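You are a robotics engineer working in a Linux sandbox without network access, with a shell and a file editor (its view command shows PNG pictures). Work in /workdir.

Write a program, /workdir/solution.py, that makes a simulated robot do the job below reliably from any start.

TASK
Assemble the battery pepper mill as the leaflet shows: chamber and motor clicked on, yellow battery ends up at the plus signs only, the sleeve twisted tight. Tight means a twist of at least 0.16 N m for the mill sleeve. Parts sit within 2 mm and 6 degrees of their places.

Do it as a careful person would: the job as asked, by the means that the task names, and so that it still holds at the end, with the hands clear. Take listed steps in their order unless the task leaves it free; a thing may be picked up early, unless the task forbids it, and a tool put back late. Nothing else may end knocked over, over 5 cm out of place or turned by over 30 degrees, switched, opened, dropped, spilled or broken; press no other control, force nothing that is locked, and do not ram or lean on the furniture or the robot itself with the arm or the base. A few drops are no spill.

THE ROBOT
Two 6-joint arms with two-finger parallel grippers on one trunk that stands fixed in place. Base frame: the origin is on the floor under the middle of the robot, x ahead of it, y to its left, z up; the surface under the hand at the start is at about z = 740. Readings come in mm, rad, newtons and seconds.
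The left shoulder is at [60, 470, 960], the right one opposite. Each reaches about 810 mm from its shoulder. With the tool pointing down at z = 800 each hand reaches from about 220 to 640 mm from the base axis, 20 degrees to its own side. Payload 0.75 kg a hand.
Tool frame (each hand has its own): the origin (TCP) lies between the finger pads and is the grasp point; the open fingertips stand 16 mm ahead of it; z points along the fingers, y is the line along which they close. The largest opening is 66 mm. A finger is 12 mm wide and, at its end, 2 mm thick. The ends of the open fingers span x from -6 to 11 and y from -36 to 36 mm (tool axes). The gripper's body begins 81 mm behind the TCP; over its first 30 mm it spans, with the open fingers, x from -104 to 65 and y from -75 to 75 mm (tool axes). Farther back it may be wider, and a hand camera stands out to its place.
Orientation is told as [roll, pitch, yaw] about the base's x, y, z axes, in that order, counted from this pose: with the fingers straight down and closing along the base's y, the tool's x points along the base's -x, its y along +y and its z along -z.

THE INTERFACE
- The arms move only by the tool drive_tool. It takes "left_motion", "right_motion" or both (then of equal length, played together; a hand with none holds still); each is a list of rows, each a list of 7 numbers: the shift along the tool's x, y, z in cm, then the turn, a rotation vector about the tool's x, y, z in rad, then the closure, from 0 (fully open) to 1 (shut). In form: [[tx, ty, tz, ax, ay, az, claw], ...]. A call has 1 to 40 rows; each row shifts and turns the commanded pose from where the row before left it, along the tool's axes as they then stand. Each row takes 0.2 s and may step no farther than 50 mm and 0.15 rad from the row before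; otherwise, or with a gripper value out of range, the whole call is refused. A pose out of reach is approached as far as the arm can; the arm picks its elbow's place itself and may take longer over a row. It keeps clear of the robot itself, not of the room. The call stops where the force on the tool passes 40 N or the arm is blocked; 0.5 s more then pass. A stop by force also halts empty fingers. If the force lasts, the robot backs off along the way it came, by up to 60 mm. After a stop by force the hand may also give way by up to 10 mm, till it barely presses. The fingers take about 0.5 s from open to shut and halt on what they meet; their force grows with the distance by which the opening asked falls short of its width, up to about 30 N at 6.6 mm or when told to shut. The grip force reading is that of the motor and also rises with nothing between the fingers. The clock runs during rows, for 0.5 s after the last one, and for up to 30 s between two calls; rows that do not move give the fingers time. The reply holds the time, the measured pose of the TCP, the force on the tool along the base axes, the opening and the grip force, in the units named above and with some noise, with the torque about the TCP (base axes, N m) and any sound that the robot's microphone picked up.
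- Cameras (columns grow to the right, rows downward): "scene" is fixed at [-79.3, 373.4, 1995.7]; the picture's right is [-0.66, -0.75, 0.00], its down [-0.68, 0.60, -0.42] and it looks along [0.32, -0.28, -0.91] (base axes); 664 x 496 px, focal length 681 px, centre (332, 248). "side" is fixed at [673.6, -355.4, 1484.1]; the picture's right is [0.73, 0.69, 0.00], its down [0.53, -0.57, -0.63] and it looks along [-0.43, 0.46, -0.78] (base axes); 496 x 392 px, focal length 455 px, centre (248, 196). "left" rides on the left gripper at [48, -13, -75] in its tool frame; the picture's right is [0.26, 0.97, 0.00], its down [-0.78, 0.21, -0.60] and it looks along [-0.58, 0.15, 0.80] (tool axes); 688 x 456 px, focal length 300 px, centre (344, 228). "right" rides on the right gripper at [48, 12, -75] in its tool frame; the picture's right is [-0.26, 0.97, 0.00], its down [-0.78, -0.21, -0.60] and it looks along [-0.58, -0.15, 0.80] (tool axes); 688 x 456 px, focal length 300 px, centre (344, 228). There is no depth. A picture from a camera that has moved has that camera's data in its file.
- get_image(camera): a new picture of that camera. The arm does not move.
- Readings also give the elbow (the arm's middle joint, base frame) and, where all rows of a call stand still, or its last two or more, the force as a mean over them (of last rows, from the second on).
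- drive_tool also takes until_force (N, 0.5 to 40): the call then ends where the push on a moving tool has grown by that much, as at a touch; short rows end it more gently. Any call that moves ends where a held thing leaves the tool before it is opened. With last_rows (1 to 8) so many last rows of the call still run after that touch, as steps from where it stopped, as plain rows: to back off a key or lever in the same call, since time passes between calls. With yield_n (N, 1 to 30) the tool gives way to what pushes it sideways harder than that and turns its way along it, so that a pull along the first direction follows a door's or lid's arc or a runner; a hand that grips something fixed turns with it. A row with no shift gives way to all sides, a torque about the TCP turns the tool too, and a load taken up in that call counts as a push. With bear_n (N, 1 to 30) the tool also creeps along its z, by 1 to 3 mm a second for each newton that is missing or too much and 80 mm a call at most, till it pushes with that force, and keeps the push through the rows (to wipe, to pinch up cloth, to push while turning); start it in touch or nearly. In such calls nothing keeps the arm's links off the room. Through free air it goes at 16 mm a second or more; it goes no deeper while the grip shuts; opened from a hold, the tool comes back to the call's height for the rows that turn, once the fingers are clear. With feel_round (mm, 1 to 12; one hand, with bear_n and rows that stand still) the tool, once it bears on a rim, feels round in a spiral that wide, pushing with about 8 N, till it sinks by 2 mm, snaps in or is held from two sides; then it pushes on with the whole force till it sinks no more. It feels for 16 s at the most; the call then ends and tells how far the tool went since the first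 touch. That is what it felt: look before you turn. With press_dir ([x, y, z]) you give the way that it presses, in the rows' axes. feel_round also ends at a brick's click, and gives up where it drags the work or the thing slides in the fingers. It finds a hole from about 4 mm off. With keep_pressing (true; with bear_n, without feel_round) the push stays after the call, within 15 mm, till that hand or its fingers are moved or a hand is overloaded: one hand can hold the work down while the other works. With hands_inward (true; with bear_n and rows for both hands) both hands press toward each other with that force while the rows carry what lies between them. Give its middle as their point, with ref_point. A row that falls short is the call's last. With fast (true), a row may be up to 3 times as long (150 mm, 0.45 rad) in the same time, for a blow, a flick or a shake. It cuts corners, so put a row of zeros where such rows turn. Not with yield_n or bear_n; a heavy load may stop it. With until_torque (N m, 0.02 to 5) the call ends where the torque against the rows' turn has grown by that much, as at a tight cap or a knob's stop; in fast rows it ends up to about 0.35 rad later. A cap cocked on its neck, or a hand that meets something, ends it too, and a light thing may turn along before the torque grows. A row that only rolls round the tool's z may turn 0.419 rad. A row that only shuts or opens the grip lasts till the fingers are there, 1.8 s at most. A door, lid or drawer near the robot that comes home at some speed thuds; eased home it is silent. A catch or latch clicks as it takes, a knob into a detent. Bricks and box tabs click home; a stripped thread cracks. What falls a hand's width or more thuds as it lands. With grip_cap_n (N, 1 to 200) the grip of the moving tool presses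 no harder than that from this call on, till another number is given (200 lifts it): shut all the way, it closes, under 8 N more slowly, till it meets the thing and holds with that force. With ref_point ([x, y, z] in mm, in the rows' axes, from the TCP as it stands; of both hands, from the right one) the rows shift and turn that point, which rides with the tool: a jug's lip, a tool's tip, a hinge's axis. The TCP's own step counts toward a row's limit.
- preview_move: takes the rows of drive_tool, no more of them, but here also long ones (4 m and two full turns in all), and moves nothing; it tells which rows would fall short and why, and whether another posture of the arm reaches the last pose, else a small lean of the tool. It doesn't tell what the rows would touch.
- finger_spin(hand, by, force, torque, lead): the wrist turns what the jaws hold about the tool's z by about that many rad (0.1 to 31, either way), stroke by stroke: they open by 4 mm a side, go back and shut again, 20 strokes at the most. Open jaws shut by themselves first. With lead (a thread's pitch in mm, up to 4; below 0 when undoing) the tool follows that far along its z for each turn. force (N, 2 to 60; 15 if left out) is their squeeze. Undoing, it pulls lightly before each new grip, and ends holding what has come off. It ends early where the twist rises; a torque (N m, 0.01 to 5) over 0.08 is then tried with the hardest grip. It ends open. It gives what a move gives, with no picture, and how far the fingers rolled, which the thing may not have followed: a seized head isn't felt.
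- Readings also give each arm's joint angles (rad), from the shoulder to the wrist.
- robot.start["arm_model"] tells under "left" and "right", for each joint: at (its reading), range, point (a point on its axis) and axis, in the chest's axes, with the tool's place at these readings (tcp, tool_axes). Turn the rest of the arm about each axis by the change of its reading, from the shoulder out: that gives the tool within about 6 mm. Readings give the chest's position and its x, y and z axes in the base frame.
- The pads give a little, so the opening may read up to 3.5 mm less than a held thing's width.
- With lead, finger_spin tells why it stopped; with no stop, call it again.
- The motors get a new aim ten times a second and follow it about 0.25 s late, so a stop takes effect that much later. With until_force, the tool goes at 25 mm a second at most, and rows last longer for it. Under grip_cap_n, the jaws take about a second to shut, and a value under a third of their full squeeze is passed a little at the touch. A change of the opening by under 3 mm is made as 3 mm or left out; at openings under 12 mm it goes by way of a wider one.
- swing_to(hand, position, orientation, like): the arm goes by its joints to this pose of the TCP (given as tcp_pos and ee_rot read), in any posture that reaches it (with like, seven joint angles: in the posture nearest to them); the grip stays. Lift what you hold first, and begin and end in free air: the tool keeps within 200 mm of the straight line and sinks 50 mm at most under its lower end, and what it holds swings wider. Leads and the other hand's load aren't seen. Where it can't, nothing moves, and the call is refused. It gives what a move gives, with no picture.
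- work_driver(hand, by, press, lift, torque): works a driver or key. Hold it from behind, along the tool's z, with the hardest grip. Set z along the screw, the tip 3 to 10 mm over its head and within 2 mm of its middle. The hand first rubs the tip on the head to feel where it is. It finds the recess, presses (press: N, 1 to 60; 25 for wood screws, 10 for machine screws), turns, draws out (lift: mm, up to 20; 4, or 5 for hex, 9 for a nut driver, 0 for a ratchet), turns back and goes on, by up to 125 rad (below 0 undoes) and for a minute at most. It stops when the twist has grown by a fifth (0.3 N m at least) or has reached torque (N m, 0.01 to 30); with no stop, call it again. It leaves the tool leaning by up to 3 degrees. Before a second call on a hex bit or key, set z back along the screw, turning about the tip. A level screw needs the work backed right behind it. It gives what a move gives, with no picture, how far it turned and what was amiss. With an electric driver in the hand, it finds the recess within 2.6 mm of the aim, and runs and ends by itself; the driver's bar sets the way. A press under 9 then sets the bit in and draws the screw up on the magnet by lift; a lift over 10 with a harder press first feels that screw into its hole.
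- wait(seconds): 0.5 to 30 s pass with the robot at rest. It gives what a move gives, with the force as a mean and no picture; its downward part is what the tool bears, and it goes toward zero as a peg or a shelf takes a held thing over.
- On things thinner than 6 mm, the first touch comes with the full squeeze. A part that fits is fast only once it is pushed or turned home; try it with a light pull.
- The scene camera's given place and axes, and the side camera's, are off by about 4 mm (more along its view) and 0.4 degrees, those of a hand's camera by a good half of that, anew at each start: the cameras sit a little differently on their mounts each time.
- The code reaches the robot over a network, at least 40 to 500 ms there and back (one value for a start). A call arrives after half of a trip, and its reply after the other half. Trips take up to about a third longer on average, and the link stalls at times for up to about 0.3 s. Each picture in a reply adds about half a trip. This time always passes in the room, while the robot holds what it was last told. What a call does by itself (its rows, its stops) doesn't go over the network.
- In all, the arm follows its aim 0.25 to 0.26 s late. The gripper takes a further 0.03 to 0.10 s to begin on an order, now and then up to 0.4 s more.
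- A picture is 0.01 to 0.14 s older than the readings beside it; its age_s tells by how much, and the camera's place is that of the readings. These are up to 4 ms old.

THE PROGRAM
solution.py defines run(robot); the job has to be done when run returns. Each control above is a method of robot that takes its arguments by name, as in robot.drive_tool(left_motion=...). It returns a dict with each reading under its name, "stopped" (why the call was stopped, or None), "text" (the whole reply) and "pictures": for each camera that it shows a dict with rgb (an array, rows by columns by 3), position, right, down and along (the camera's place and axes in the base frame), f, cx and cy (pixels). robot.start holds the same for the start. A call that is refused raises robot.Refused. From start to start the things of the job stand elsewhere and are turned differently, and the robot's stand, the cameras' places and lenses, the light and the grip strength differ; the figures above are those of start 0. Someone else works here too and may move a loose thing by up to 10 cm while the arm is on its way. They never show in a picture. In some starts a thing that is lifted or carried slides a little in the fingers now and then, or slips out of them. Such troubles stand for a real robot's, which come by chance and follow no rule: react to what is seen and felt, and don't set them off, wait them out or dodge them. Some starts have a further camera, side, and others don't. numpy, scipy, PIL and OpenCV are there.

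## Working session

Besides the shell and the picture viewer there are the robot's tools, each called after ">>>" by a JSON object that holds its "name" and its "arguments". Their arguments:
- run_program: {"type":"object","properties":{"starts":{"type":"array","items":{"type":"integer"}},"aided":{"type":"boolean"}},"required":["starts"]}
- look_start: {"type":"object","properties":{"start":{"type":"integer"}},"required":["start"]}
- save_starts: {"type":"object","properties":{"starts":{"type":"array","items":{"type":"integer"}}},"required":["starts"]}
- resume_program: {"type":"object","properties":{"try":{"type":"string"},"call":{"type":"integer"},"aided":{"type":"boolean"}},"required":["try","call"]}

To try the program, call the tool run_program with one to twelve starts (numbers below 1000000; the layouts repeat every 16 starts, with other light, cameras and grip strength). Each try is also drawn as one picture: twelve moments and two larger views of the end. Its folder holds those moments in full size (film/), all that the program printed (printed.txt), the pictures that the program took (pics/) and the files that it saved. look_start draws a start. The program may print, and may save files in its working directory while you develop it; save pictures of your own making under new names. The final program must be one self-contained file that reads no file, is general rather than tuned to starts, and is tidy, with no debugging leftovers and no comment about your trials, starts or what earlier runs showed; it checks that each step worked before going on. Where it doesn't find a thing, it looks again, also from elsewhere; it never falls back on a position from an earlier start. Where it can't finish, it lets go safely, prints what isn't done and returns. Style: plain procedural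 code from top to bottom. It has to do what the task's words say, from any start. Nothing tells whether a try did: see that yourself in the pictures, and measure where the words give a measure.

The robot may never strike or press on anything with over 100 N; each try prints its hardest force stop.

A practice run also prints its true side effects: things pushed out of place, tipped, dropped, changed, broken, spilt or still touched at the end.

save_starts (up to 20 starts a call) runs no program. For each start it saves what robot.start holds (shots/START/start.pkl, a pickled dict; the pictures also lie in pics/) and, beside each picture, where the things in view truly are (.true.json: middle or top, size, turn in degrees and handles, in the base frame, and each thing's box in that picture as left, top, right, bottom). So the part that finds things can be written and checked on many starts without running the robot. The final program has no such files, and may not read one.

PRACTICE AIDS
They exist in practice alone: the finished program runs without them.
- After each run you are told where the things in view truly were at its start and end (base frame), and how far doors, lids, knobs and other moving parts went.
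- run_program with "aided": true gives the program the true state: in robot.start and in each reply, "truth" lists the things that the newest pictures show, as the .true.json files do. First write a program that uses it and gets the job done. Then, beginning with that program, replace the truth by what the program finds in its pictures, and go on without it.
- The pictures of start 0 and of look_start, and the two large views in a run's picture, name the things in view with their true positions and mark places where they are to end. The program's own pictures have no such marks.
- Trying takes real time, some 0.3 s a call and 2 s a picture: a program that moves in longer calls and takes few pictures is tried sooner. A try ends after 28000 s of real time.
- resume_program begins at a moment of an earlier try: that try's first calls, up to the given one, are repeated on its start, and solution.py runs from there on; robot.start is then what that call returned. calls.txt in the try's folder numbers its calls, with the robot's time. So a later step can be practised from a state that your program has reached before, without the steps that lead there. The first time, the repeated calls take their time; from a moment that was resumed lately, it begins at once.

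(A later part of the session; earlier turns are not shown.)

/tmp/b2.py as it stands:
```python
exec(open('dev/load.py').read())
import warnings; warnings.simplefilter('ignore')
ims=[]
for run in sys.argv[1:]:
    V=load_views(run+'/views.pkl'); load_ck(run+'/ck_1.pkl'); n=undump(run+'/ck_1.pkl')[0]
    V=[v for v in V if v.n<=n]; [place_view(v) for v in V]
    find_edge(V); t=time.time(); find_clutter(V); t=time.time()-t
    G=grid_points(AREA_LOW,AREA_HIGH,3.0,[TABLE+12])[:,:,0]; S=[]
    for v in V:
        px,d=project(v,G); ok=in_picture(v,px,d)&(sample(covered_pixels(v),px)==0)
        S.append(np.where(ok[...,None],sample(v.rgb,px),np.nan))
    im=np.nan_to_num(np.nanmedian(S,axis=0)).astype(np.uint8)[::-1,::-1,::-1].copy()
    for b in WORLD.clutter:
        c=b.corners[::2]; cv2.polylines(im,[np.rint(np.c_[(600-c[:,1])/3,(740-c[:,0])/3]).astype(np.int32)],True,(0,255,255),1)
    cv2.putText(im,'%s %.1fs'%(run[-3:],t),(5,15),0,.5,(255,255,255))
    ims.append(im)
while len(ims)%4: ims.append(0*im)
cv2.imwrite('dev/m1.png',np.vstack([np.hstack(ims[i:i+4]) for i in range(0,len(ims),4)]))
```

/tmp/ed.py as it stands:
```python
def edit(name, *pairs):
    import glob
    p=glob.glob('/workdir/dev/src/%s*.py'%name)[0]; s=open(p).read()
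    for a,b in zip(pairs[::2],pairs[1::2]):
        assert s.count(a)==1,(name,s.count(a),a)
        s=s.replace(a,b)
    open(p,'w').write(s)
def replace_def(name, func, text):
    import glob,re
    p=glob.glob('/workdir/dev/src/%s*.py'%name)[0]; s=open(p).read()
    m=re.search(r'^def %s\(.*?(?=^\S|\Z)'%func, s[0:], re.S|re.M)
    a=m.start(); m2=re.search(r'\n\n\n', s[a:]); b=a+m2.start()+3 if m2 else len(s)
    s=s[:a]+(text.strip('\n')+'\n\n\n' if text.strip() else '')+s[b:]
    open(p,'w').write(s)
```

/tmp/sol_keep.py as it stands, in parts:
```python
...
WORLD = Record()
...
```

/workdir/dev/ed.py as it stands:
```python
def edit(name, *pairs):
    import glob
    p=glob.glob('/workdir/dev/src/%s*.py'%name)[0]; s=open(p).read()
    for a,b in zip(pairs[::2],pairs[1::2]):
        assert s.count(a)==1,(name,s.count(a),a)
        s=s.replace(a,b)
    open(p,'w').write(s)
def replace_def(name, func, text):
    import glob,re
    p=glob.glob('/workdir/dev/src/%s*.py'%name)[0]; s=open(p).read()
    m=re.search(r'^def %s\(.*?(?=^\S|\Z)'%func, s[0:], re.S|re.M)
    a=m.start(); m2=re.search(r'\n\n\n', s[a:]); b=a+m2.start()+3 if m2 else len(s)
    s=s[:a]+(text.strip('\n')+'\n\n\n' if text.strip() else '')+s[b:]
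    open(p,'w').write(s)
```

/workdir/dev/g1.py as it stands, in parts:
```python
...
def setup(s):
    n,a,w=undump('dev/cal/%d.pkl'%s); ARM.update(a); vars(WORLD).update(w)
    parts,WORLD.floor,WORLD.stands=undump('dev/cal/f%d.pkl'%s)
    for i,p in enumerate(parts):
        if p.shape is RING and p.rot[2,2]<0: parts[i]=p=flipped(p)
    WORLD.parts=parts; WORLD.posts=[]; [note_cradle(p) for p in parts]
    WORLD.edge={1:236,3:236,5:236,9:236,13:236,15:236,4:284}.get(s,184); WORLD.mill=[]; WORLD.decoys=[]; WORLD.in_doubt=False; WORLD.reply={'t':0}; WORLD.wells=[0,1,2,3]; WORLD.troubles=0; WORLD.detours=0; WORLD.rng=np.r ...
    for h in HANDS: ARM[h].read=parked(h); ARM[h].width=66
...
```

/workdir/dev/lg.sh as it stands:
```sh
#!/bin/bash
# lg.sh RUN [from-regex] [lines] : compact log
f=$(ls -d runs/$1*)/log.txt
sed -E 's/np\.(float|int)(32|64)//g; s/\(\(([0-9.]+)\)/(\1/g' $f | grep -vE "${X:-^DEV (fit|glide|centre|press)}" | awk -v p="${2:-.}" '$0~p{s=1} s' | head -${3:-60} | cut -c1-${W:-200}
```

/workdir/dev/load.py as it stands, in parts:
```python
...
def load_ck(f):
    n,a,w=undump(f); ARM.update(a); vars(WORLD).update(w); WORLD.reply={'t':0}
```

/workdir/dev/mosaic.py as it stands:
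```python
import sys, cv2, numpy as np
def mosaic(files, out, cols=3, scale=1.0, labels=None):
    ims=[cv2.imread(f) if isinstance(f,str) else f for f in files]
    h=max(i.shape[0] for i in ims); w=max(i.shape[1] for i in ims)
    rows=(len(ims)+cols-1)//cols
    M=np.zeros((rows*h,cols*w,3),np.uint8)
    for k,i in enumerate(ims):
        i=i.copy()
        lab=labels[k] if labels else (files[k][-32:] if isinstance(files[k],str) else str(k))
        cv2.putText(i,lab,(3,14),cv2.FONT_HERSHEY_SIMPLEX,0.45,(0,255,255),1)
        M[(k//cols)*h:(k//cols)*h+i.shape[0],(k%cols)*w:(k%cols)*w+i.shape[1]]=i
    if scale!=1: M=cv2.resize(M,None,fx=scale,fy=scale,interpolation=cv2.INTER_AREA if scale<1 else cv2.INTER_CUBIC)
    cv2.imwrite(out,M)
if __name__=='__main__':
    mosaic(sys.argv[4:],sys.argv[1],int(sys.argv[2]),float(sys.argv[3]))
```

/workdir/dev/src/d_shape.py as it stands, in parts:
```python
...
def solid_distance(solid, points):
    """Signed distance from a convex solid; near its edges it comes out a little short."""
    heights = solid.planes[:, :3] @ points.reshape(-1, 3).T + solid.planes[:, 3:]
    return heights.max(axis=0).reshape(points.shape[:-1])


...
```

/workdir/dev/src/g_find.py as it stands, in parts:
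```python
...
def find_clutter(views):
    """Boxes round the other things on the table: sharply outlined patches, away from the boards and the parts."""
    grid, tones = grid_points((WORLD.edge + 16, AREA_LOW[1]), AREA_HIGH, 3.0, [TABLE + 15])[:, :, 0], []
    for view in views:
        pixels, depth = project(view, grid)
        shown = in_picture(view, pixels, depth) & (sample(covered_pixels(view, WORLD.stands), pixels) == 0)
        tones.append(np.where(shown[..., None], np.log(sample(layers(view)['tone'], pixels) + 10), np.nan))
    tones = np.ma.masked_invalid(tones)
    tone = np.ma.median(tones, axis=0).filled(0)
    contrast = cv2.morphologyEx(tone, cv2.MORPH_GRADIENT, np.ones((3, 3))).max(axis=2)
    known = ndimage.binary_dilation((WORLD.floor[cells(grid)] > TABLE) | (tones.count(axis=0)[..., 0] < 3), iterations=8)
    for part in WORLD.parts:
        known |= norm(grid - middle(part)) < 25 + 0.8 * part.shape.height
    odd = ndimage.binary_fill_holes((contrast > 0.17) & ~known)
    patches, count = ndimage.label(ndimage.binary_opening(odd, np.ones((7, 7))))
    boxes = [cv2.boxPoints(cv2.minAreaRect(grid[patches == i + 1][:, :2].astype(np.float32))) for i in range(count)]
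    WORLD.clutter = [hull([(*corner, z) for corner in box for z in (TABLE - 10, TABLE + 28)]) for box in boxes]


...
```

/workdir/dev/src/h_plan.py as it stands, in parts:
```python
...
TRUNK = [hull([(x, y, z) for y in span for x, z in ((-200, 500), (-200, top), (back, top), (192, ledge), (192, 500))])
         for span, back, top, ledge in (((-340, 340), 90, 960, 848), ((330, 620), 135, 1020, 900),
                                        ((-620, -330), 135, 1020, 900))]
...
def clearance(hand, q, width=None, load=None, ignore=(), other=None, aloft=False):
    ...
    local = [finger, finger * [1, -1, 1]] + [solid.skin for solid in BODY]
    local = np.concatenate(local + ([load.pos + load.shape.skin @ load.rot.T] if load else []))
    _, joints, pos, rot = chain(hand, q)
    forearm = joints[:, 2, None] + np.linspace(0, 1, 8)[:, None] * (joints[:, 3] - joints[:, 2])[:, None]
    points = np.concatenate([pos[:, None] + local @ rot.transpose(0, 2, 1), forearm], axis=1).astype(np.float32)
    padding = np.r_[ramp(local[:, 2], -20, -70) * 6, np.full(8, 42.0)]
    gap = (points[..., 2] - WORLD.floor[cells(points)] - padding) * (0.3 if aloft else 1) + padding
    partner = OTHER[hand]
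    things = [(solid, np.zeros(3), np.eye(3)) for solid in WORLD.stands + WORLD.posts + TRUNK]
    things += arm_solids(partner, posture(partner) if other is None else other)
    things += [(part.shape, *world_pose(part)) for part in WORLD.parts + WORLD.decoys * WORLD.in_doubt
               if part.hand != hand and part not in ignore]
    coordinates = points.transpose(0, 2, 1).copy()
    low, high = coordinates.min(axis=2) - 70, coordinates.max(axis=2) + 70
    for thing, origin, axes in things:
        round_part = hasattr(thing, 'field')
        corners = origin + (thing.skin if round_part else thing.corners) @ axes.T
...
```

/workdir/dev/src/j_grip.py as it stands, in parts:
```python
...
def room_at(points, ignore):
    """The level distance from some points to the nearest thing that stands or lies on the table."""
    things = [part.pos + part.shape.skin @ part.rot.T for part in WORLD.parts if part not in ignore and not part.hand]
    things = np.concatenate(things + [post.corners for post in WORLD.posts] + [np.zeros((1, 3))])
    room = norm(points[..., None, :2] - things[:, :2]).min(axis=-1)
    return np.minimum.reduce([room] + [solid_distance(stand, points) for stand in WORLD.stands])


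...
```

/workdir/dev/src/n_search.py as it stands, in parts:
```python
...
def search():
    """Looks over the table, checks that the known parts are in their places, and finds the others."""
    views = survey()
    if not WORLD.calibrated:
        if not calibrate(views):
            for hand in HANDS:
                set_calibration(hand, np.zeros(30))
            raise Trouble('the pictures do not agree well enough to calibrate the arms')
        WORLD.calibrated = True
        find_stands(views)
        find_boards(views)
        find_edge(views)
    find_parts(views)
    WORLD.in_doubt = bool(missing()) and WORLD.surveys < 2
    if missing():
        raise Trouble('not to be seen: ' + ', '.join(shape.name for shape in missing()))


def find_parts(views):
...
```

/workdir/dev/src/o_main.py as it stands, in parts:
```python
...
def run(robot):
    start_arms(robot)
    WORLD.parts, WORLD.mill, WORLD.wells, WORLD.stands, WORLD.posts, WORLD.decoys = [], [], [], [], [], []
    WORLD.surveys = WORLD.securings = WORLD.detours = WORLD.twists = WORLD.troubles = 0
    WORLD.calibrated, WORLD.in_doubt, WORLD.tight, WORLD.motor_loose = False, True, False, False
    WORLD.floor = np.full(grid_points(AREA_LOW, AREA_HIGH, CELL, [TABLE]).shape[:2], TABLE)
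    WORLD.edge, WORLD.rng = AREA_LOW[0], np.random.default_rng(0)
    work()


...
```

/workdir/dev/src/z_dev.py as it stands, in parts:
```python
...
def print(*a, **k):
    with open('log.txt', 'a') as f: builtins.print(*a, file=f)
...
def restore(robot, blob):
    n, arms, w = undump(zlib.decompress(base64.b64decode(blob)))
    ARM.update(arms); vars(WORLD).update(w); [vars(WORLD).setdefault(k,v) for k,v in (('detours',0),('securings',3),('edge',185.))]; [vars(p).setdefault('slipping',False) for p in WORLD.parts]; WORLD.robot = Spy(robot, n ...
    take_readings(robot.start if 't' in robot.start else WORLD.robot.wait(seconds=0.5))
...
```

View /workdir/dev/m1.png

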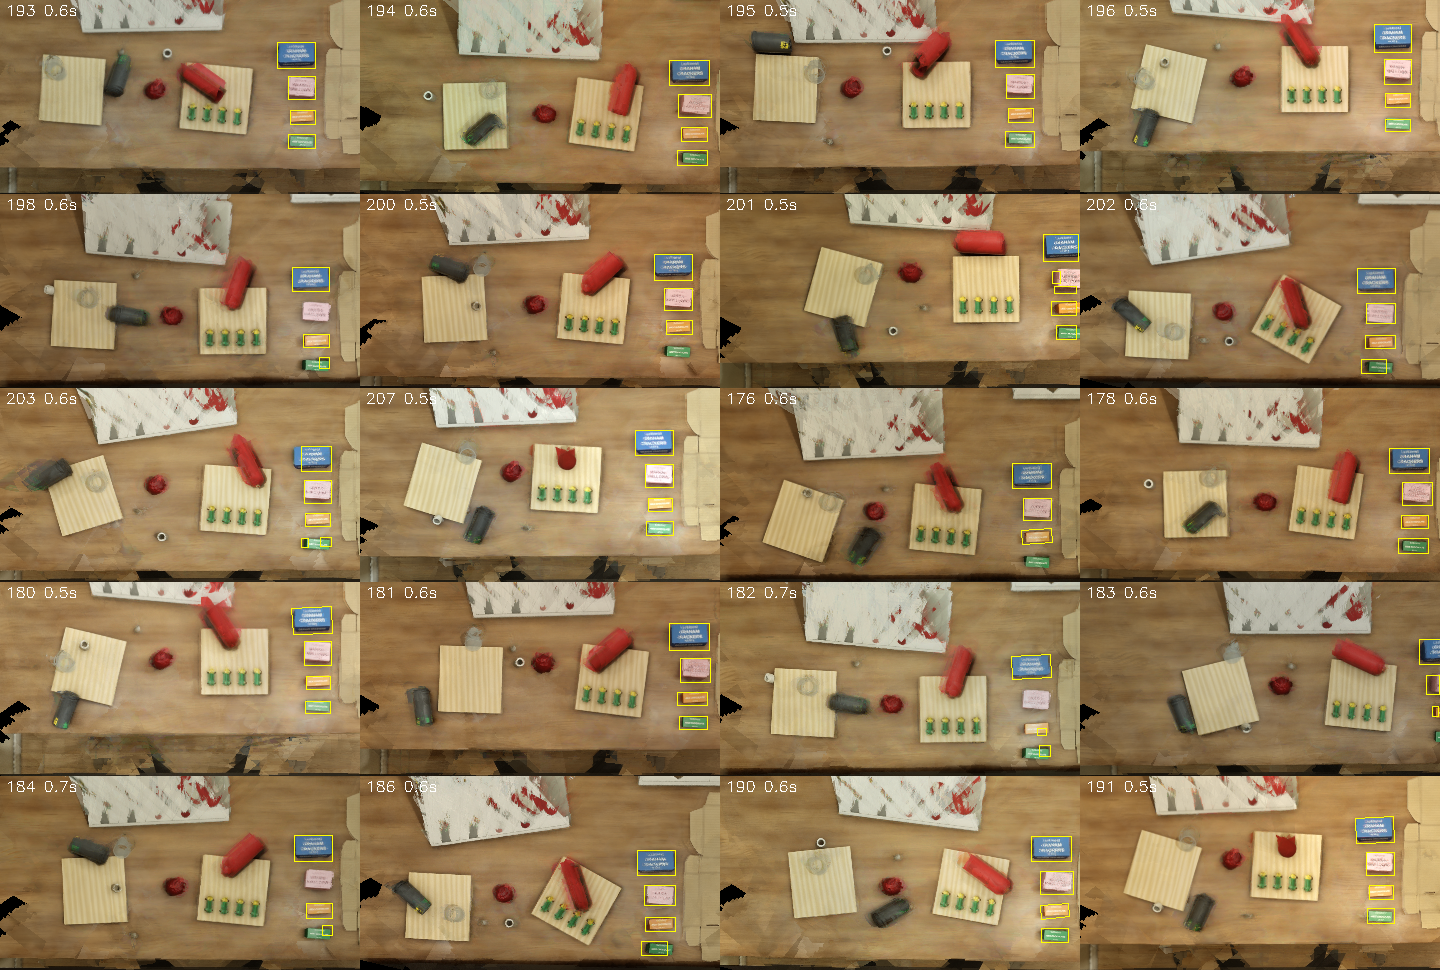

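```bash
cd /workdir && cat > /tmp/e2.py <<'EOF'
exec(open('/workdir/dev/ed.py').read())
edit('g_', "    odd = ndimage.binary_fill_holes((contrast > 0.17) & ~known)\n", "    odd = ndimage.binary_fill_holes(ndimage.binary_closing(contrast > 0.125, np.ones((3, 3))) & ~known)\n",
 "(tones.count(axis=0)[..., 0] < 3), iterations=8)", "tone.mask[..., 0], iterations=8)",
 "    tones = np.ma.masked_invalid(tones)\n    tone = np.ma.median(tones, axis=0).filled(0)\n", "    tone = np.ma.median(np.ma.masked_invalid(tones), axis=0)\n",
 "cv2.morphologyEx(tone, cv2.MORPH_GRADIENT", "cv2.morphologyEx(tone.filled(0), cv2.MORPH_GRADIENT", "tone.mask[..., 0]", "np.ma.getmaskarray(tone)[..., 0]")
EOF
python3 /tmp/e2.py; python3 /tmp/b2.py runs/039_* runs/036_* 2>&1 | grep -v "DEV edge" | grep -vE "^ " | tail -3
```

```text
(no output)
```

View /workdir/dev/m1.png

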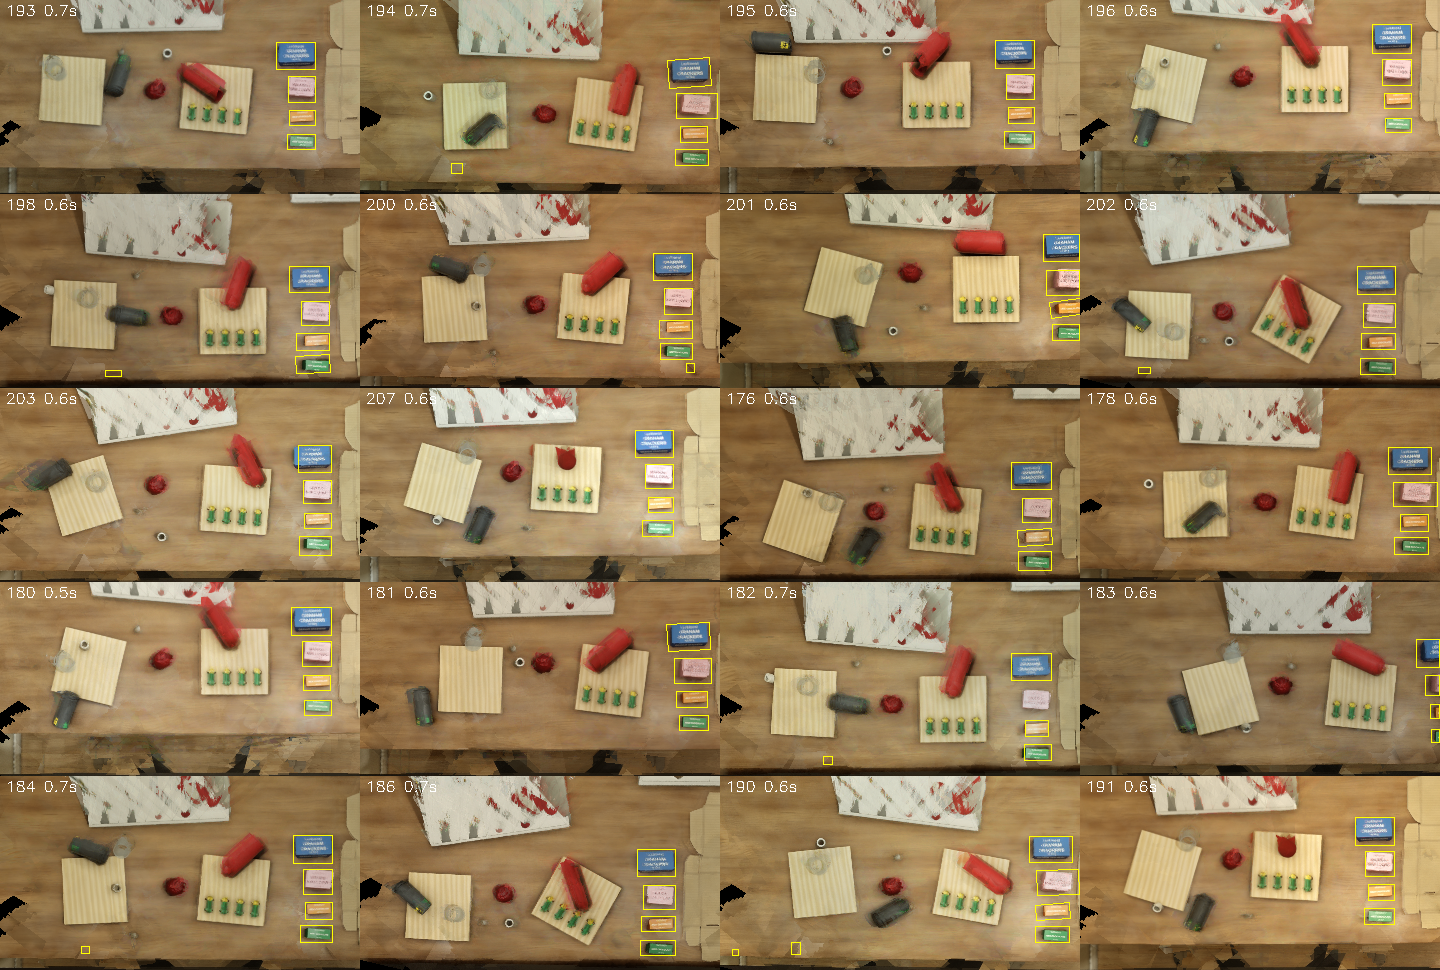

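```bash
cd /workdir && cat > /tmp/e2.py <<'EOF'
exec(open('/workdir/dev/ed.py').read())
edit('g_', "ndimage.binary_opening(odd, np.ones((7, 7)))", "ndimage.binary_opening(odd, np.ones((9, 9)))")
edit('n_', "    find_parts(views)\n    WORLD.in_doubt", "    find_parts(views)\n    find_clutter(views)\n    WORLD.in_doubt")
edit('h_', "WORLD.stands + WORLD.posts + TRUNK", "WORLD.stands + WORLD.clutter + WORLD.posts + TRUNK")
edit('j_', "[solid_distance(stand, points) for stand in WORLD.stands]", "[solid_distance(solid, points) for solid in WORLD.stands + WORLD.clutter]")
edit('o_', "    WORLD.parts, WORLD.mill, WORLD.wells, WORLD.stands, WORLD.posts, WORLD.decoys = [], [], [], [], [], []\n",
 "    WORLD.parts, WORLD.mill, WORLD.wells, WORLD.decoys = [], [], [], []\n    WORLD.stands, WORLD.clutter, WORLD.posts = [], [], []\n")
edit('z_', "('edge',185.))", "('edge',185.),('clutter',[]))")
EOF
python3 /tmp/e2.py; sed -i 's/WORLD.mill=\[\]; WORLD.decoys=\[\];/WORLD.mill=[]; WORLD.decoys=[]; WORLD.clutter=[hull([np.array(t["centre"])+[a*(t["size"][1]\/2+5),b*(t["size"][0]\/2+5),c] for a in (1,-1) for b in (1,-1) for c in (-20,18)]) for t in true_things(s) if t["name"].endswith(("pack","chocolate"))];/' dev/g1.py; sed -i "s/vars(WORLD).update(w); WORLD.reply={'t':0}/vars(WORLD).update(w); vars(WORLD).setdefault('clutter',[]); WORLD.reply={'t':0}/" dev/load.py
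X='^DEV (fit|centre|press|labels|glide)' W=220 dev/lg.sh 039_start193 'DEV foot' 12; echo ...; X='^DEV (fit|centre|press|labels|glide)' W=220 dev/lg.sh 039_start198 'DEV foot' 12; echo; grep -B8 -A12 "motor is not where" runs/039_start194/log.txt | grep -vE '^DEV (fit|centre|press|labels|glide)' | cut -c1-200
```

```text
DEV foot [469. 132. 740.] [305. 110. 740.]
DEV locate foot 1 2 0.01 0.03 0.01 0.01 0.01 0.01 0.04 best 0.63 [0. 0. 0.] 0.0
DEV examine foot [(0.01, 489, 1), (0.01, 487, 0), (0.01, 267, 179), (0.01, 267, 180)] [ 0.2  0.5 -0.5] [469.1 132.6 759.8]
162 s: the foot is not where it was taken to be
CHECKPOINT 2 call 93 t 167.7
=== mill 0 [] cpu 67 MB 450
DEV locate sleeve 1 5 0.68 best 0.68 [-0.1  0.1  0.2] 0.1
DEV locate motor 1 5 0.47 best 0.47 [-0.   0.2  0.4] 0.1
DEV locate battery 1 5 0.46 best 0.46 [ 0.1 -0.  -0.1] 0.0
DEV locate battery 1 5 0.48 best 0.48 [-0.  -0.   0.1] 0.0
DEV locate battery 1 5 0.39 best 0.39 [ 0.2  0.2 -0.2] 0.0
DEV locate battery 1 5 0.44 best 0.44 [ 0.  -0.1  0.1] 0.1
...
DEV foot [373.  84. 740.] [373.  84. 740.]
DEV locate foot 1 2 0.03 0.03 0.03 0.03 0.03 0.03 0.03 best 0.70 [0. 0. 0.] 0.0
DEV examine foot [(0.03, 493, 2), (0.03, 492, 0), (0.03, 288, 178), (0.03, 288, 180)] [-0.2  1.   0.9] [372.7  84.4 761.4]
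224 s: the foot is not where it was taken to be
CHECKPOINT 3 call 147 t 229.1
=== mill 0 [] cpu 61 MB 448
DEV locate sleeve 1 5 0.65 best 0.65 [ 0.1  0.2 -0. ] 0.0
DEV locate motor 1 5 0.54 best 0.54 [-0.2 -0.1 -1.2] 0.1
DEV locate battery 1 5 0.47 best 0.47 [ 0.1  0.2 -0.6] 0.0
DEV locate battery 1 5 0.49 best 0.49 [ 0.1 -0.  -0.4] 0.1
DEV locate battery 1 5 0.47 best 0.47 [ 0.1  0.1 -0.4] 0.0
DEV locate battery 1 5 0.46 best 0.46 [ 0.1  0.2 -0.5] 0.0

DEV locate motor 1 2 0.02 0.04 0.04 0.02 0.01 0.01 0.02 best 0.49 [0. 0. 0.] 0.0
DEV examine motor [(0.02, 505, 89), (0.02, 530, 92)] [-0.9  1.4  2. ] [350.5 232.  775.8]
657 s: the motor is not where it was taken to be
CHECKPOINT 13 call 499 t 661.0
=== mill 4 [304.7  50.5 741.2] cpu 106 MB 470
DEV locate sleeve 1 5 0.72 best 0.72 [ 0.2 -0.1 -0.1] 0.2
DEV locate battery 1 5 0.50 best 0.50 [ 0.3 -0.3  0. ] 0.0
DEV locate battery 1 5 0.44 best 0.44 [ 0.2 -0.2 -0.1] 0.0
```

```bash
cd /workdir && F='^DEV (fit|centre|press|labels|glide)'; grep -vE "$F" runs/039_start202/log.txt | grep -B7 -A22 "mill is not where" | cut -c1-200; echo ======; grep -vE "$F" runs/039_start203/log.txt | grep -B12 -A8 "battery is not where" | cut -c1-200;  echo =====; grep -vE "^DEV (fit|centre|press|labels)" runs/039_start203/log.txt | grep -B12 -A12 "sleeve stops" | cut -c1-260
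```

```text
DEV examine sleeve [(0.52, 353, 90), (0.33, 413, 90)] [-0.2 -0.2  0. ] [399.9 -58.6 774.8]
DEV plan sleeve 0.8 right (75, 4) 1261.9
DEV locate sleeve 1 1 0.60 0.60 0.60 0.07 0.42 0.60 0.07 best 0.60 [ 0.1  0.5 -0.8] 0.1
DEV closed sleeve 49.8 31.9
DEV locate sleeve 1 1 0.64 0.64 0.64 0.26 0.35 0.13 0.27 0.22 0.04 0.05 0.07 0.02 best 0.64 [-2.6 -0.4 -1.3] 0.5
DEV locate sleeve 1 1 0.49 0.49 0.49 0.26 0.26 0.23 0.20 0.02 0.07 0.02 0.06 0.13 best 0.49 [-0.7 -0.1 -0.8] 0.6
DEV locate battery 9 2 0.24 0.08 0.09 0.23 0.09 0.24 0.24 best 0.44 [0. 0. 0.] 0.0
1316 s: the mill is not where it was taken to be
CHECKPOINT 21 call 858 t 1330.1
=== mill 9 [374.2 150.9 740. ] cpu 283 MB 450
DEV locate battery 9 5 0.41 best 0.41 [ 0.4 -0.5  0.2] 0.3
DEV locate battery 9 3 0.04 best 0.44 [0. 0. 0.] 0.0
DEV locate battery 9 5 0.03 best 0.44 [0. 0. 0.] 0.0
DEV locate battery 9 5 0.04 best 0.44 [0. 0. 0.] 0.0
DEV locate battery 9 4 0.01 best 0.44 [0. 0. 0.] 0.0
DEV locate battery 9 5 0.04 best 0.44 [0. 0. 0.] 0.0
DEV locate battery 9 4 0.02 best 0.44 [0. 0. 0.] 0.0
DEV locate battery 9 5 0.03 best 0.44 [0. 0. 0.] 0.0
DEV locate battery 9 3 0.04 best 0.44 [0. 0. 0.] 0.0
CHECKPOINT 22 call 938 t 1441.6
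=== mill 9 [374.6 150.4 740.2] cpu 295 MB 469
DEV plan sleeve 0.82 right (76, 4) 1441.6
DEV locate sleeve 1 1 0.40 0.40 0.41 0.30 0.23 0.23 0.20 0.04 0.04 0.03 0.05 0.12 best 0.53 [7.5 0.3 4.3] 1.0
1448 s: the sleeve has slid in the fingers
CHECKPOINT 23 call 944 t 1453.7
=== mill 9 [374.6 150.4 740.2] cpu 298 MB 469
DEV plan sleeve 0.96 right (75, 4) 1453.7
DEV locate sleeve 1 1 0.55 0.54 0.55 0.31 0.18 0.07 0.04 0.00 0.04 0.02 0.06 0.03 best 0.55 [ 1.4  0.1 -0.1] 0.6
DEV locate battery 9 2 0.37 0.34 0.33 0.37 0.36 0.36 0.36 best 0.37 [-0.6 -1.2 -1.5] 0.1
DEV lined [True, True, True] [ 0.6 -1.  -5. ] 0.48 0.37
======
DEV plan battery 0.46 right (90, 12.3) 1904.5
DEV locate battery 1 1 0.56 0.27 0.15 0.57 0.29 0.14 0.14 best 0.56 [-0.1  0.4  0. ] 0.1
DEV closed battery 12.5 28.5
DEV locate battery 1 1 0.57 0.57 0.57 0.24 0.27 0.17 0.25 0.11 0.28 0.06 0.23 0.08 best 0.57 [ 0.4  0.1 -0. ] 0.5
DEV locate battery 1 1 0.44 0.44 0.46 0.18 0.26 0.07 0.20 0.06 0.11 0.08 0.16 0.08 best 0.44 [-0.2 -0.2  0.8] 1.0
DEV locate battery 8 2 0.41 0.15 0.19 0.40 0.15 0.12 0.40 best 0.41 [ 0.3 -0.4 -0.5] 0.1
DEV lined [True, True, True] [ 0.  -0.1 -0.7] 0.56 0.41
DEV height 28.7 entry 36 goal 31.0 [0.7 2.  3.3]
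CHECKPOINT 23 call 1009 t 2000.7
=== mill 8 [374.1  99.9 740.1] cpu 302 MB 491
DEV locate battery 9 2 0.42 0.42 0.42 0.42 0.42 0.41 0.14 best 0.42 [ 0.2 -0.6 -0. ] 0.0
DEV seated? [(0.49, 69), (0.21, 83), (0.21, 98), (0.16, 138), (0.23, 162)] 0.09004127966976261
2017 s: the battery is not where it was taken to be
CHECKPOINT 24 call 1021 t 2024.2
=== mill 8 [374.1  99.9 740. ] cpu 305 MB 491
DEV locate sleeve 1 5 0.64 best 0.64 [ 0.1 -0.7 -0.6] 0.1
DEV locate battery 8 5 0.44 best 0.44 [0.4 0.5 0.4] 0.2
DEV locate battery 8 5 0.44 best 0.44 [ 9.1 -2.1  0.3] 0.2
DEV locate battery 8 5 0.03 best 0.43 [0. 0. 0.] 0.0
DEV locate battery 8 5 0.02 best 0.43 [0. 0. 0.] 0.0
DEV locate battery 8 5 0.18 best 0.43 [0. 0. 0.] 0.0
=====
DEV examine sleeve [(0.56, 397, 89), (0.37, 401, 91)] [-0.  0.  0.] [ 500.5 -147.   775. ]
DEV plan sleeve 0.85 right (75, 4) 2223.3
DEV locate sleeve 1 1 0.63 0.45 0.63 0.63 0.49 0.61 0.64 best 0.63 [ 1.   0.6 -0.8] 0.1
DEV glide 63.5(2.5,0.0|-6) 62.7(2.0,0.0|-6) 55.3(2.0,0.0|3) 47.9(1.5,0.0|3) 39.7(0.2,0.0|5) 31.1(1.7,0.0|5) 24.0(0.9,0.0|6) 17.7(0.3,0.0|5) 12.9(0.6,0.0|6) 10.1(0.5,0.0|5) 8.7(2.0,0.0|5) 5.3(0.6,0.0|4) 2.8(1.9,0.0|5) 0.9(1.3,0.0|6) -0.4(0.6,0.0|5)
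DEV closed sleeve 49.5 29.4
DEV locate sleeve 1 1 0.54 0.55 0.54 0.04 0.09 0.03 0.05 0.06 0.03 0.06 0.04 0.06 best 0.54 [ 0.6 -0.2 -0.6] 1.2
DEV locate sleeve 1 1 0.69 0.69 0.69 0.06 0.05 0.03 0.03 0.03 0.06 0.05 0.05 0.05 best 0.69 [-0.6 -0.1 -0.1] 0.2
DEV locate battery 9 2 0.39 0.38 0.38 0.39 0.39 0.39 0.39 best 0.39 [-0.7  0.1  0.4] 0.4
DEV glide 9.8(7.2,0.0|0) 4.4(1.3,0.0|3) -7.6(2.2,0.0|-2)
DEV lined [True, True, True] [ 0.1 -0.1  0.4] 0.64 0.35
DEV glide 115.9(3.1,0.0|-2) 117.2(2.0,0.0|-1) 108.1(1.8,0.0|-1) 101.9(1.3,0.0|-3) 93.4(1.9,0.0|-3)
DEV height 93.4 entry 91 goal 0.0 [ 2.   1.6 -4.8]
2319 s: the sleeve stops 93 mm over its place
CHECKPOINT 27 call 1184 t 2326.7
=== mill 9 [373.4 100.9 740.3] cpu 332 MB 491
DEV plan sleeve 0.97 right (76, 4) 2326.7
DEV locate sleeve 1 1 0.67 0.67 0.67 0.05 0.05 0.03 0.04 0.03 0.04 0.05 0.05 0.05 best 0.67 [ 0.1 -0.  -0.1] 0.0
DEV locate battery 9 2 0.38 0.38 0.39 0.38 0.38 0.38 0.38 best 0.38 [-0.2  0.9 -0.1] 0.4
DEV glide 11.9(1.0,0.0|-0) 7.6(0.4,0.0|3) 4.3(1.0,0.0|2) 2.5(0.8,0.0|3) -0.1(0.4,0.0|2)
DEV lined [True, True, True] [-0.   0.4  0.2] 0.66 0.36
DEV glide 116.8(1.1,0.0|1) 105.9(0.7,0.0|2) 99.3(1.8,0.0|3) 90.2(0.8,0.0|4) 81.8(1.1,0.0|3) 70.4(0.2,0.0|3) 62.0(0.4,0.0|2) 54.9(0.7,0.0|3) 45.7(0.1,0.0|3) 36.8(0.7,0.0|2) 28.7(0.3,0.0|3) 19.1(0.4,0.0|3) 11.4(1.6,0.0|4) 8.0(1.1,0.0|2) 5.0(1.1,0.0|4) 3.4(0.7,0.
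DEV height 0.1 entry 91 goal 0.0 [2.4 1.5 3.8]
CHECKPOINT 28 call 1228 t 2399.7
=== mill 9 [373.5 100.7 740.1] cpu 338 MB 491
DEV locate sleeve 10 2 0.62 0.62 0.62 0.61 0.62 0.62 0.62 best 0.62 [-0.6  0.3  0.4] 0.1
```

```bash
cd /workdir && F='^DEV (fit|press|labels|glide)'; for d in runs/03[569]_*; do if grep -q "left the tool" $d/log.txt; then echo "== $d"; grep -vE "$F" $d/log.txt | grep -B5 -E "^[0-9]+ s:.*left the tool" | grep -vE "locate|^--" | cut -c1-210; fi; done; for d in runs/03[569]_*; do echo -n "${d#*start}: "; grep -hE "DEV closed battery" $d/log.txt | awk '{printf "%s/%s ",$4,$5}'; echo; done
```

```text
== runs/036_start178
1446 s: the sleeve is not held as it should be
CHECKPOINT 23 call 938 t 1452.2
=== mill 9 [305.1  60.1 740.5] cpu 265 MB 474
DEV plan sleeve 0.98 right (90, 4) 1452.2
   #939 drive_tool {}: stopped in row 9 (right hand): the held thing left the tool; the commanded pose is now the measured one
1455 s: the right hand was stopped: stopped in row 9 (right hand): the held thing left the tool; the commanded pose is now the measured one
== runs/039_start194
DEV plan battery 0.54 right (90, 12.3) 1082.1
DEV centre c0.4,-1.8 c0.3,-0.6 c-0.2,0.6 c0.3,-0.2
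DEV closed battery 12.5 33.2
   #790 drive_tool {}: stopped in row 4 (right hand): the held thing left the tool; the commanded pose is now the measured one
1118 s: the right hand was stopped: stopped in row 4 (right hand): the held thing left the tool; the commanded pose is now the measured one
== runs/039_start201
DEV plan battery 0.53 right (90, 12.3) 849.1
DEV centre c0.1,1.1 c-0.3,-0.2
DEV closed battery 12.5 32.1
   #640 drive_tool {}: stopped in row 4 (right hand): the held thing left the tool; the commanded pose is now the measured one
874 s: the right hand was stopped: stopped in row 4 (right hand): the held thing left the tool; the commanded pose is now the measured one
== runs/039_start203
DEV plan battery 0.53 right (90, 12.3) 937.2
DEV centre c-0.1,0.9 c1.1,-0.9 c-0.8,1.2 c-1.0,1.3
DEV closed battery 12.5 27.8
   #519 drive_tool {}: stopped in row 4 (right hand): the held thing left the tool; the commanded pose is now the measured one
981 s: the right hand was stopped: stopped in row 4 (right hand): the held thing left the tool; the commanded pose is now the measured one
DEV plan battery 0.52 right (90, 12.3) 1353.9
DEV centre c0.5,0.1
DEV closed battery 12.5 28.1
   #709 drive_tool {}: stopped in row 4 (right hand): the held thing left the tool; the commanded pose is now the measured one
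1390 s: the right hand was stopped: stopped in row 4 (right hand): the held thing left the tool; the commanded pose is now the measured one
145: 12.7/30.7 12.7/27.8 12.5/27.9 12.5/30.6 
147: 12.7/26.1 12.7/28.6 12.7/29.1 12.7/25.2 
153: 12.6/33.0 12.6/30.2 12.6/29.8 12.6/33.4 
154: 12.6/32.5 12.6/30.7 12.6/29.6 12.5/33.1 
156: 12.7/28.8 12.6/30.3 12.6/29.6 12.6/29.2 
159: 12.5/30.0 12.5/29.4 12.5/33.3 12.5/33.4 
160: 12.7/27.2 
162: 12.9/24.2 12.9/26.8 12.5/27.0 12.9/24.6 
176: 12.7/29.8 12.6/29.8 12.5/33.1 12.6/29.2 
178: 12.5/29.7 12.5/33.3 12.5/30.8 12.5/28.4 
180: 
181: 12.6/29.7 12.6/33.0 12.6/30.0 12.6/33.4 
182: 12.8/29.6 12.6/28.3 12.6/33.4 12.4/33.1 12.6/33.4 
183: 12.7/28.9 12.7/31.1 12.7/29.8 12.4/33.2 
184: 12.6/29.2 12.6/30.0 12.7/30.3 12.6/32.8 12.5/32.9 
186: 12.6/29.0 12.6/29.3 12.6/29.7 12.6/32.7 
190: 12.6/25.7 12.6/29.7 12.6/26.2 12.6/26.9 
191: 12.7/26.2 12.5/27.3 12.5/30.3 12.7/26.7 
193: 12.6/33.3 12.5/33.1 12.6/30.0 12.7/29.0 
194: 12.5/29.9 12.5/33.2 12.5/32.9 12.5/32.8 12.5/29.8 
195: 12.7/29.9 12.5/33.4 12.7/29.2 12.5/33.2 12.7/33.1 
196: 12.6/33.4 12.6/30.0 12.6/33.3 12.6/30.0 
198: 12.7/30.2 12.5/33.1 12.5/29.1 12.5/33.4 
200: 12.6/29.7 12.6/29.8 12.6/30.0 12.6/33.1 
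201: 12.8/28.5 12.5/32.1 12.5/28.3 12.5/32.3 12.5/32.7 
202: 12.5/33.2 12.5/29.6 12.5/29.7 12.5/28.4 
203: 12.5/27.8 12.5/30.9 12.5/28.1 12.5/28.3 12.9/27.8 12.5/28.5 
207: 12.7/30.6 12.6/32.8 12.5/32.5 12.6/29.4 
```

```bash
cd /workdir && for s in 194 201 203; do echo == $s; grep -E "DEV examine battery|DEV found battery|DEV plan battery|left the tool; the" runs/039_start$s/log.txt | grep -v "^   #" | tail -n +5 | sed -E 's/\[\(0[^]]*\]//' | cut -c1-130; done; grep -E "DEV glide" -A2 runs/039_start201/log.txt | grep -B2 "closed battery" | head -8 | cut -c1-250; sed -n '634,642p' runs/039_start201/calls.txt
```

```text
== 194
DEV examine battery  [ 0.1 -0.1 -0.1] [ 338.9 -202.4  756.4]
DEV plan battery 0.48 right (90, 12.3) 945.0
DEV examine battery  [-0.4 -1.7  2. ] [ 351.  -111.8  757.2]
DEV plan battery 0.54 right (90, 12.3) 1082.1
1118 s: the right hand was stopped: stopped in row 4 (right hand): the held thing left the tool; the commanded pose is now the mea
DEV found battery [([351.0, -112.0, 756.0], 0.55)]
DEV examine battery  [ 0.1 -0.1  0.1] [ 350.5 -112.3  756.8]
DEV plan battery 0.49 right (90, 12.3) 1273.5
DEV examine battery  [-0.  -0.1  0.2] [ 344.5 -160.2  757. ]
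DEV plan battery 0.36 right (90, 12.3) 1397.6
DEV examine battery  [-0.  -0.1  0. ] [353.9 -71.5 756.4]
DEV plan battery 0.18 right (105, 13.8) 1509.1
== 201
DEV examine battery  [-0.   0.1 -0. ] [ 406.5 -269.9  756.9]
DEV plan battery 0.52 right (90, 12.3) 727.7
DEV examine battery  [ 0.  0. -0.] [ 405.6 -179.   757. ]
DEV plan battery 0.53 right (90, 12.3) 849.1
874 s: the right hand was stopped: stopped in row 4 (right hand): the held thing left the tool; the commanded pose is now the meas
DEV found battery [([406.0, -179.0, 756.0], 0.69)]
DEV examine battery  [ 0.1 -0.3  0.2] [ 406.3 -226.3  757.1]
DEV plan battery 0.52 right (90, 12.3) 1011.7
DEV examine battery  [ 0. -0. -0.] [ 405.8 -180.1  756.7]
DEV plan battery 0.34 right (90, 12.3) 1133.9
DEV examine battery  [-0.  -0.1 -0.1] [ 404.1 -136.   757.1]
DEV plan battery 0.45 right (90, 12.3) 1251.5
== 203
DEV examine battery  [ 0. -0. -0.] [360.9 -36.7 757.1]
DEV plan battery 0.53 right (90, 12.3) 937.2
981 s: the right hand was stopped: stopped in row 4 (right hand): the held thing left the tool; the commanded pose is now the meas
DEV found battery [([360.0, -36.0, 757.0], 0.55)]
DEV examine battery  [ 0.  -0.2  0.2] [359.8 -36.3 757.1]
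DEV plan battery 0.52 right (90, 12.3) 1182.1
DEV examine battery  [ 0.  -0.1 -0.1] [ 351.2 -174.   757. ]
DEV plan battery 0.52 right (90, 12.3) 1353.9
1390 s: the right hand was stopped: stopped in row 4 (right hand): the held thing left the tool; the commanded pose is now the mea
DEV found battery [([350.0, -173.0, 757.0], 0.56)]
DEV examine battery  [-0.   0.   0.1] [ 350.  -173.3  756.9]
DEV plan battery 0.51 right (90, 12.3) 1588.5
DEV examine battery  [ 0. -0.  0.] [ 354.5 -127.1  757.1]
DEV plan battery 0.3 right (105, 12.3) 1748.0
DEV examine battery  [0.1 0.1 0.1] [357.3 -83.5 757.2]
DEV plan battery 0.46 right (90, 12.3) 1904.5
DEV glide 35.2(2.1,0.0|2) 28.3(1.3,0.0|3) 20.8(0.4,0.0|4) 16.2(0.2,0.0|4) 11.3(0.7,0.0|5) 8.3(0.3,0.0|4) 7.1(1.0,0.0|3) 5.1(1.0,0.0|4) 3.3(0.9,0.0|4) 1.9(0.2,0.0|4) 0.3(0.5,0.0|4)
DEV centre c-0.4,-0.2
DEV closed battery 12.8 28.5
--
DEV glide 34.5(2.1,0.0|3) 25.3(0.9,0.0|2) 19.5(0.5,0.0|4) 14.2(1.3,0.0|3) 8.7(2.2,0.0|4) 5.4(2.4,0.0|4) 3.0(1.8,0.0|3) 1.3(1.8,0.0|3) 0.0(1.1,0.0|2)
DEV centre c0.1,1.1 c-0.3,-0.2
DEV closed battery 12.5 32.1
--
634 865.8 s drive_tool
635 866.5 s drive_tool
636 867.3 s drive_tool
637 869.9 s drive_tool
638 871.1 s drive_tool
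639 872.2 s wait
640 874.1 s drive_tool
641 875.2 s wait
642 876.0 s drive_tool
```

```bash
cd /workdir && python3 - <<'EOF'
import re,glob,numpy as np
for run in ('035','036','039'):
    A=[];B=[]
    for d in sorted(glob.glob('runs/%s_*'%run)):
        L=[l for l in open(d+'/log.txt') if not l.startswith('DEV fit')]
        for i,l in enumerate(L):
            if l.startswith('DEV closed battery'):
                r=[x for x in L[max(0,i-8):i] if x.startswith('DEV plan battery')]
                last=re.findall(r'(-?[\d.]+)\(([\d.]+),',L[i-2])
                nx=[x for x in L[i+1:i+3] if x.startswith('DEV locate battery 1 1')]
                if 'left the tool' in L[i+1]: print('SLIP',d[-3:],last[-1],L[i-1].strip()); continue
                if len(nx)==2:
                    v=[np.array(re.search(r'\[(.*)\]',x).group(1).split(),float) for x in nx]
                    if r and '12.3' in r[-1]: A.append(v[0]); B.append(v[1])
    A=np.array(A);B=np.array(B); print(run,len(A),'first',A.mean(0).round(2),A.std(0).round(2),np.sort(A[:,2])[-5:],'second',B.mean(0).round(2),B.std(0).round(2),np.sort((A+B)[:,2])[-5:])
EOF
for d in runs/03[569]_*; do echo -n "${d#*start}: "; grep -hE "^[0-9]+ s:" $d/log.txt | grep -E "slid|left the|not held|anew" | sed -E 's/the right hand was stopped: stopped in row/row/; s/\(right hand\).*//' | tr '\n' ';' | cut -c1-200; echo; done | grep -vE ": $"
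```

```text
035 29 first [-0.29 -0.    0.26] [1.07 0.18 0.71] [1.  1.1 1.3 1.4 1.9] second [-0.47 -0.05  0.37] [1.98 0.17 2.15] [1.8 1.9 2.9 6.1 9.4]
036 37 first [-0.06  0.13  0.23] [0.61 0.2  0.8 ] [1.4 1.4 1.5 1.6 2.2] second [-0.01 -0.06 -0.22] [0.43 0.14 0.64] [0.9 0.9 1.  1.  1. ]
SLIP 194 ('-0.3', '1.9') DEV centre c0.4,-1.8 c0.3,-0.6 c-0.2,0.6 c0.3,-0.2
SLIP 201 ('0.0', '1.1') DEV centre c0.1,1.1 c-0.3,-0.2
SLIP 203 ('-0.4', '0.9') DEV centre c-0.1,0.9 c1.1,-0.9 c-0.8,1.2 c-1.0,1.3
SLIP 203 ('-0.3', '0.5') DEV centre c0.5,0.1
039 38 first [0.07 0.07 0.03] [0.49 0.2  0.67] [0.8 0.8 0.9 1.4 1.9] second [ 0.08 -0.02 -0.08] [0.33 0.12 0.69] [1.2 1.6 1.6 1.8 1.9]
159: 1135 s: the battery has slid in the fingers;1152 s: the battery has slid in the fingers;1239 s: the battery has slid in the fingers;1304 s: the battery has slid in the fingers;

160: 765 s: the battery has slid in the fingers;

178: 1446 s: the sleeve is not held as it should be;1455 s: row 9 ;

182: 1705 s: the sleeve is not held as it should be;2044 s: the sleeve is not held as it should be;

194: 1118 s: row 4 ;

201: 874 s: row 4 ;

202: 1448 s: the sleeve has slid in the fingers;

203: 981 s: row 4 ;1390 s: row 4 ;
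```

```bash
cd /workdir && cat > solution.py <<'EOF'
def run(robot):
    def show():
        r = robot.get_image(camera='right')
        print([t['centre'] for t in r['truth'] if t['name'] == 'battery'])
    show()
    for i in range(14):
        r = robot.drive_tool(right_motion=[[0, 0, -0.3, 0, 0, 0, 1]])
        print(r['right_tcp_pos'], r['right_width'], r['right_gripper_force'], r['right_ft_force'], r['stopped'])
        if i % 3 == 2:
            show()
EOF
```

```text
(no output)
```

>>> {"name": "resume_program", "arguments": {"try": "039_start201", "call": 639, "aided": true}}

```text
start 201: the program ran to its end; ended at 883 s after 19 calls; force stops 0; side effects: mill cell1 is still touched; picture: runs/040_start201/film.png
truly, at the start (base frame, mm): mill foot middle [503.0, 20.0, 760.0], turned -128.0 degrees; burr ring middle [331.0, 75.0, 748.0], turned -90.0 degrees; burr shaft middle [400.0, -18.0, 769.0], turned -47.0 degrees; battery middle [405.0, -137.0, 757.0], turned -90.0 degrees; battery middle [405.0, -183.0, 757.0], turned -90.0 degrees; battery middle [405.0, -229.0, 757.0], turned -90.0 degrees; battery middle [405.0, -275.0, 757.0], turned -90.0 degrees; pepper chamber middle [495.0, 152.0, 772.0], turned -2.0 degrees; motor unit middle [324.0, 216.0, 770.0], turned -166.0 degrees; mill sleeve middle [583.0, -188.0, 766.0], turned -4.0 degrees; battery parts board middle [455.0, -205.0, 749.0], turned -90.0 degrees; grinder parts board middle [466.0, 223.0, 745.0], turned -106.0 degrees; mint chocolate middle [320.0, -455.0, 748.0], turned -93.0 degrees; milk chocolate middle [395.0, -455.0, 748.0], turned -87.0 degrees; marshmallow pack middle [480.0, -453.0, 752.0], turned -94.0 degrees
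truly, at the end (base frame, mm): mill foot middle [406.0, 85.0, 760.0], turned -58.0 degrees; burr ring middle [407.0, 85.0, 773.0], turned -68.0 degrees; burr shaft middle [407.0, 85.0, 794.0], turned -66.0 degrees; battery middle [402.0, -143.0, 757.0], turned -89.0 degrees; battery middle [398.0, -190.0, 776.0], turned -90.0 degrees; battery middle [403.0, -236.0, 757.0], turned -89.0 degrees; battery middle [407.0, 97.0, 906.0], turned 10.0 degrees; pepper chamber middle [406.0, 85.0, 797.0], turned -11.0 degrees; motor unit middle [406.0, 85.0, 865.0], turned 44.0 degrees; mill sleeve middle [583.0, -188.0, 766.0], turned -4.0 degrees; battery parts board middle [453.0, -211.0, 749.0], turned -89.0 degrees; milk chocolate middle [395.0, -455.0, 748.0], turned -87.0 degrees; marshmallow pack middle [480.0, -453.0, 752.0], turned -94.0 degrees; mint chocolate middle [320.0, -455.0, 748.0], turned -93.0 degrees; cracker pack middle [580.0, -437.0, 751.0], turned -88.0 degrees; grinder parts board middle [466.0, 223.0, 745.0], turned -106.0 degrees
truly, parts that move: brown pizza box left front ear turns from 90 (shut) to 0 (open) degrees: -0 at the start, -0 to -0 on the way, -0 at the end; brown pizza box left side turns from 90 (shut) to 0 (open) degrees: 0 at the start, 0 to 0 on the way, 0 at the end
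[[405.0, -139.0, 757.0], [405.0, -185.0, 757.0], [405.0, -231.0, 757.0], [407.0, 97.0, 906.0]]
[403.2, -186.0, 768.2] 12.5 31.9 [0.3, 1.2, 1.3] None
[402.0, -186.7, 768.1] 12.5 32.0 [0.8, 1.8, -0.3] None
[401.3, -187.4, 768.4] 12.5 31.6 [0.6, 1.4, -1.7] None
[[403.0, -140.0, 757.0], [402.0, -186.0, 757.0], [404.0, -232.0, 757.0], [407.0, 97.0, 906.0]]
[399.9, -188.4, 768.4] 12.5 32.2 [0.6, 0.7, -4.3] None
[398.9, -189.5, 768.9] 12.5 32.2 [1.6, 2.8, -6.6] None
[398.0, -190.3, 769.6] 12.5 32.3 [1.1, 2.2, -6.8] None
[[402.0, -143.0, 757.0], [399.0, -189.0, 758.0], [403.0, -235.0, 757.0], [407.0, 97.0, 906.0]]
[397.9, -190.2, 772.3] 12.5 32.3 [1.8, 1.4, -7.4] None
[397.3, -190.9, 774.9] 12.5 31.8 [-1.4, -1.5, -6.6] None
[397.5, -190.9, 777.9] 12.8 0.3 [0.7, 0.1, -6.0] None
[[402.0, -143.0, 757.0], [398.0, -190.0, 766.0], [403.0, -236.0, 757.0], [407.0, 97.0, 906.0]]
[398.9, -190.3, 781.2] 12.5 32.0 [0.3, 0.5, -6.6] None
[398.0, -191.0, 783.1] 12.5 32.2 [-0.9, -0.9, -6.7] None
[398.3, -190.9, 785.8] 12.5 31.8 [-0.2, -0.9, -5.9] None
[[402.0, -143.0, 757.0], [399.0, -190.0, 771.0], [403.0, -236.0, 757.0], [407.0, 97.0, 906.0]]
[398.0, -190.9, 789.0] 12.5 32.1 [-0.2, -1.6, -6.5] None
[397.6, -191.0, 791.7] 12.5 32.5 [-0.7, -1.2, -6.4] None
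```

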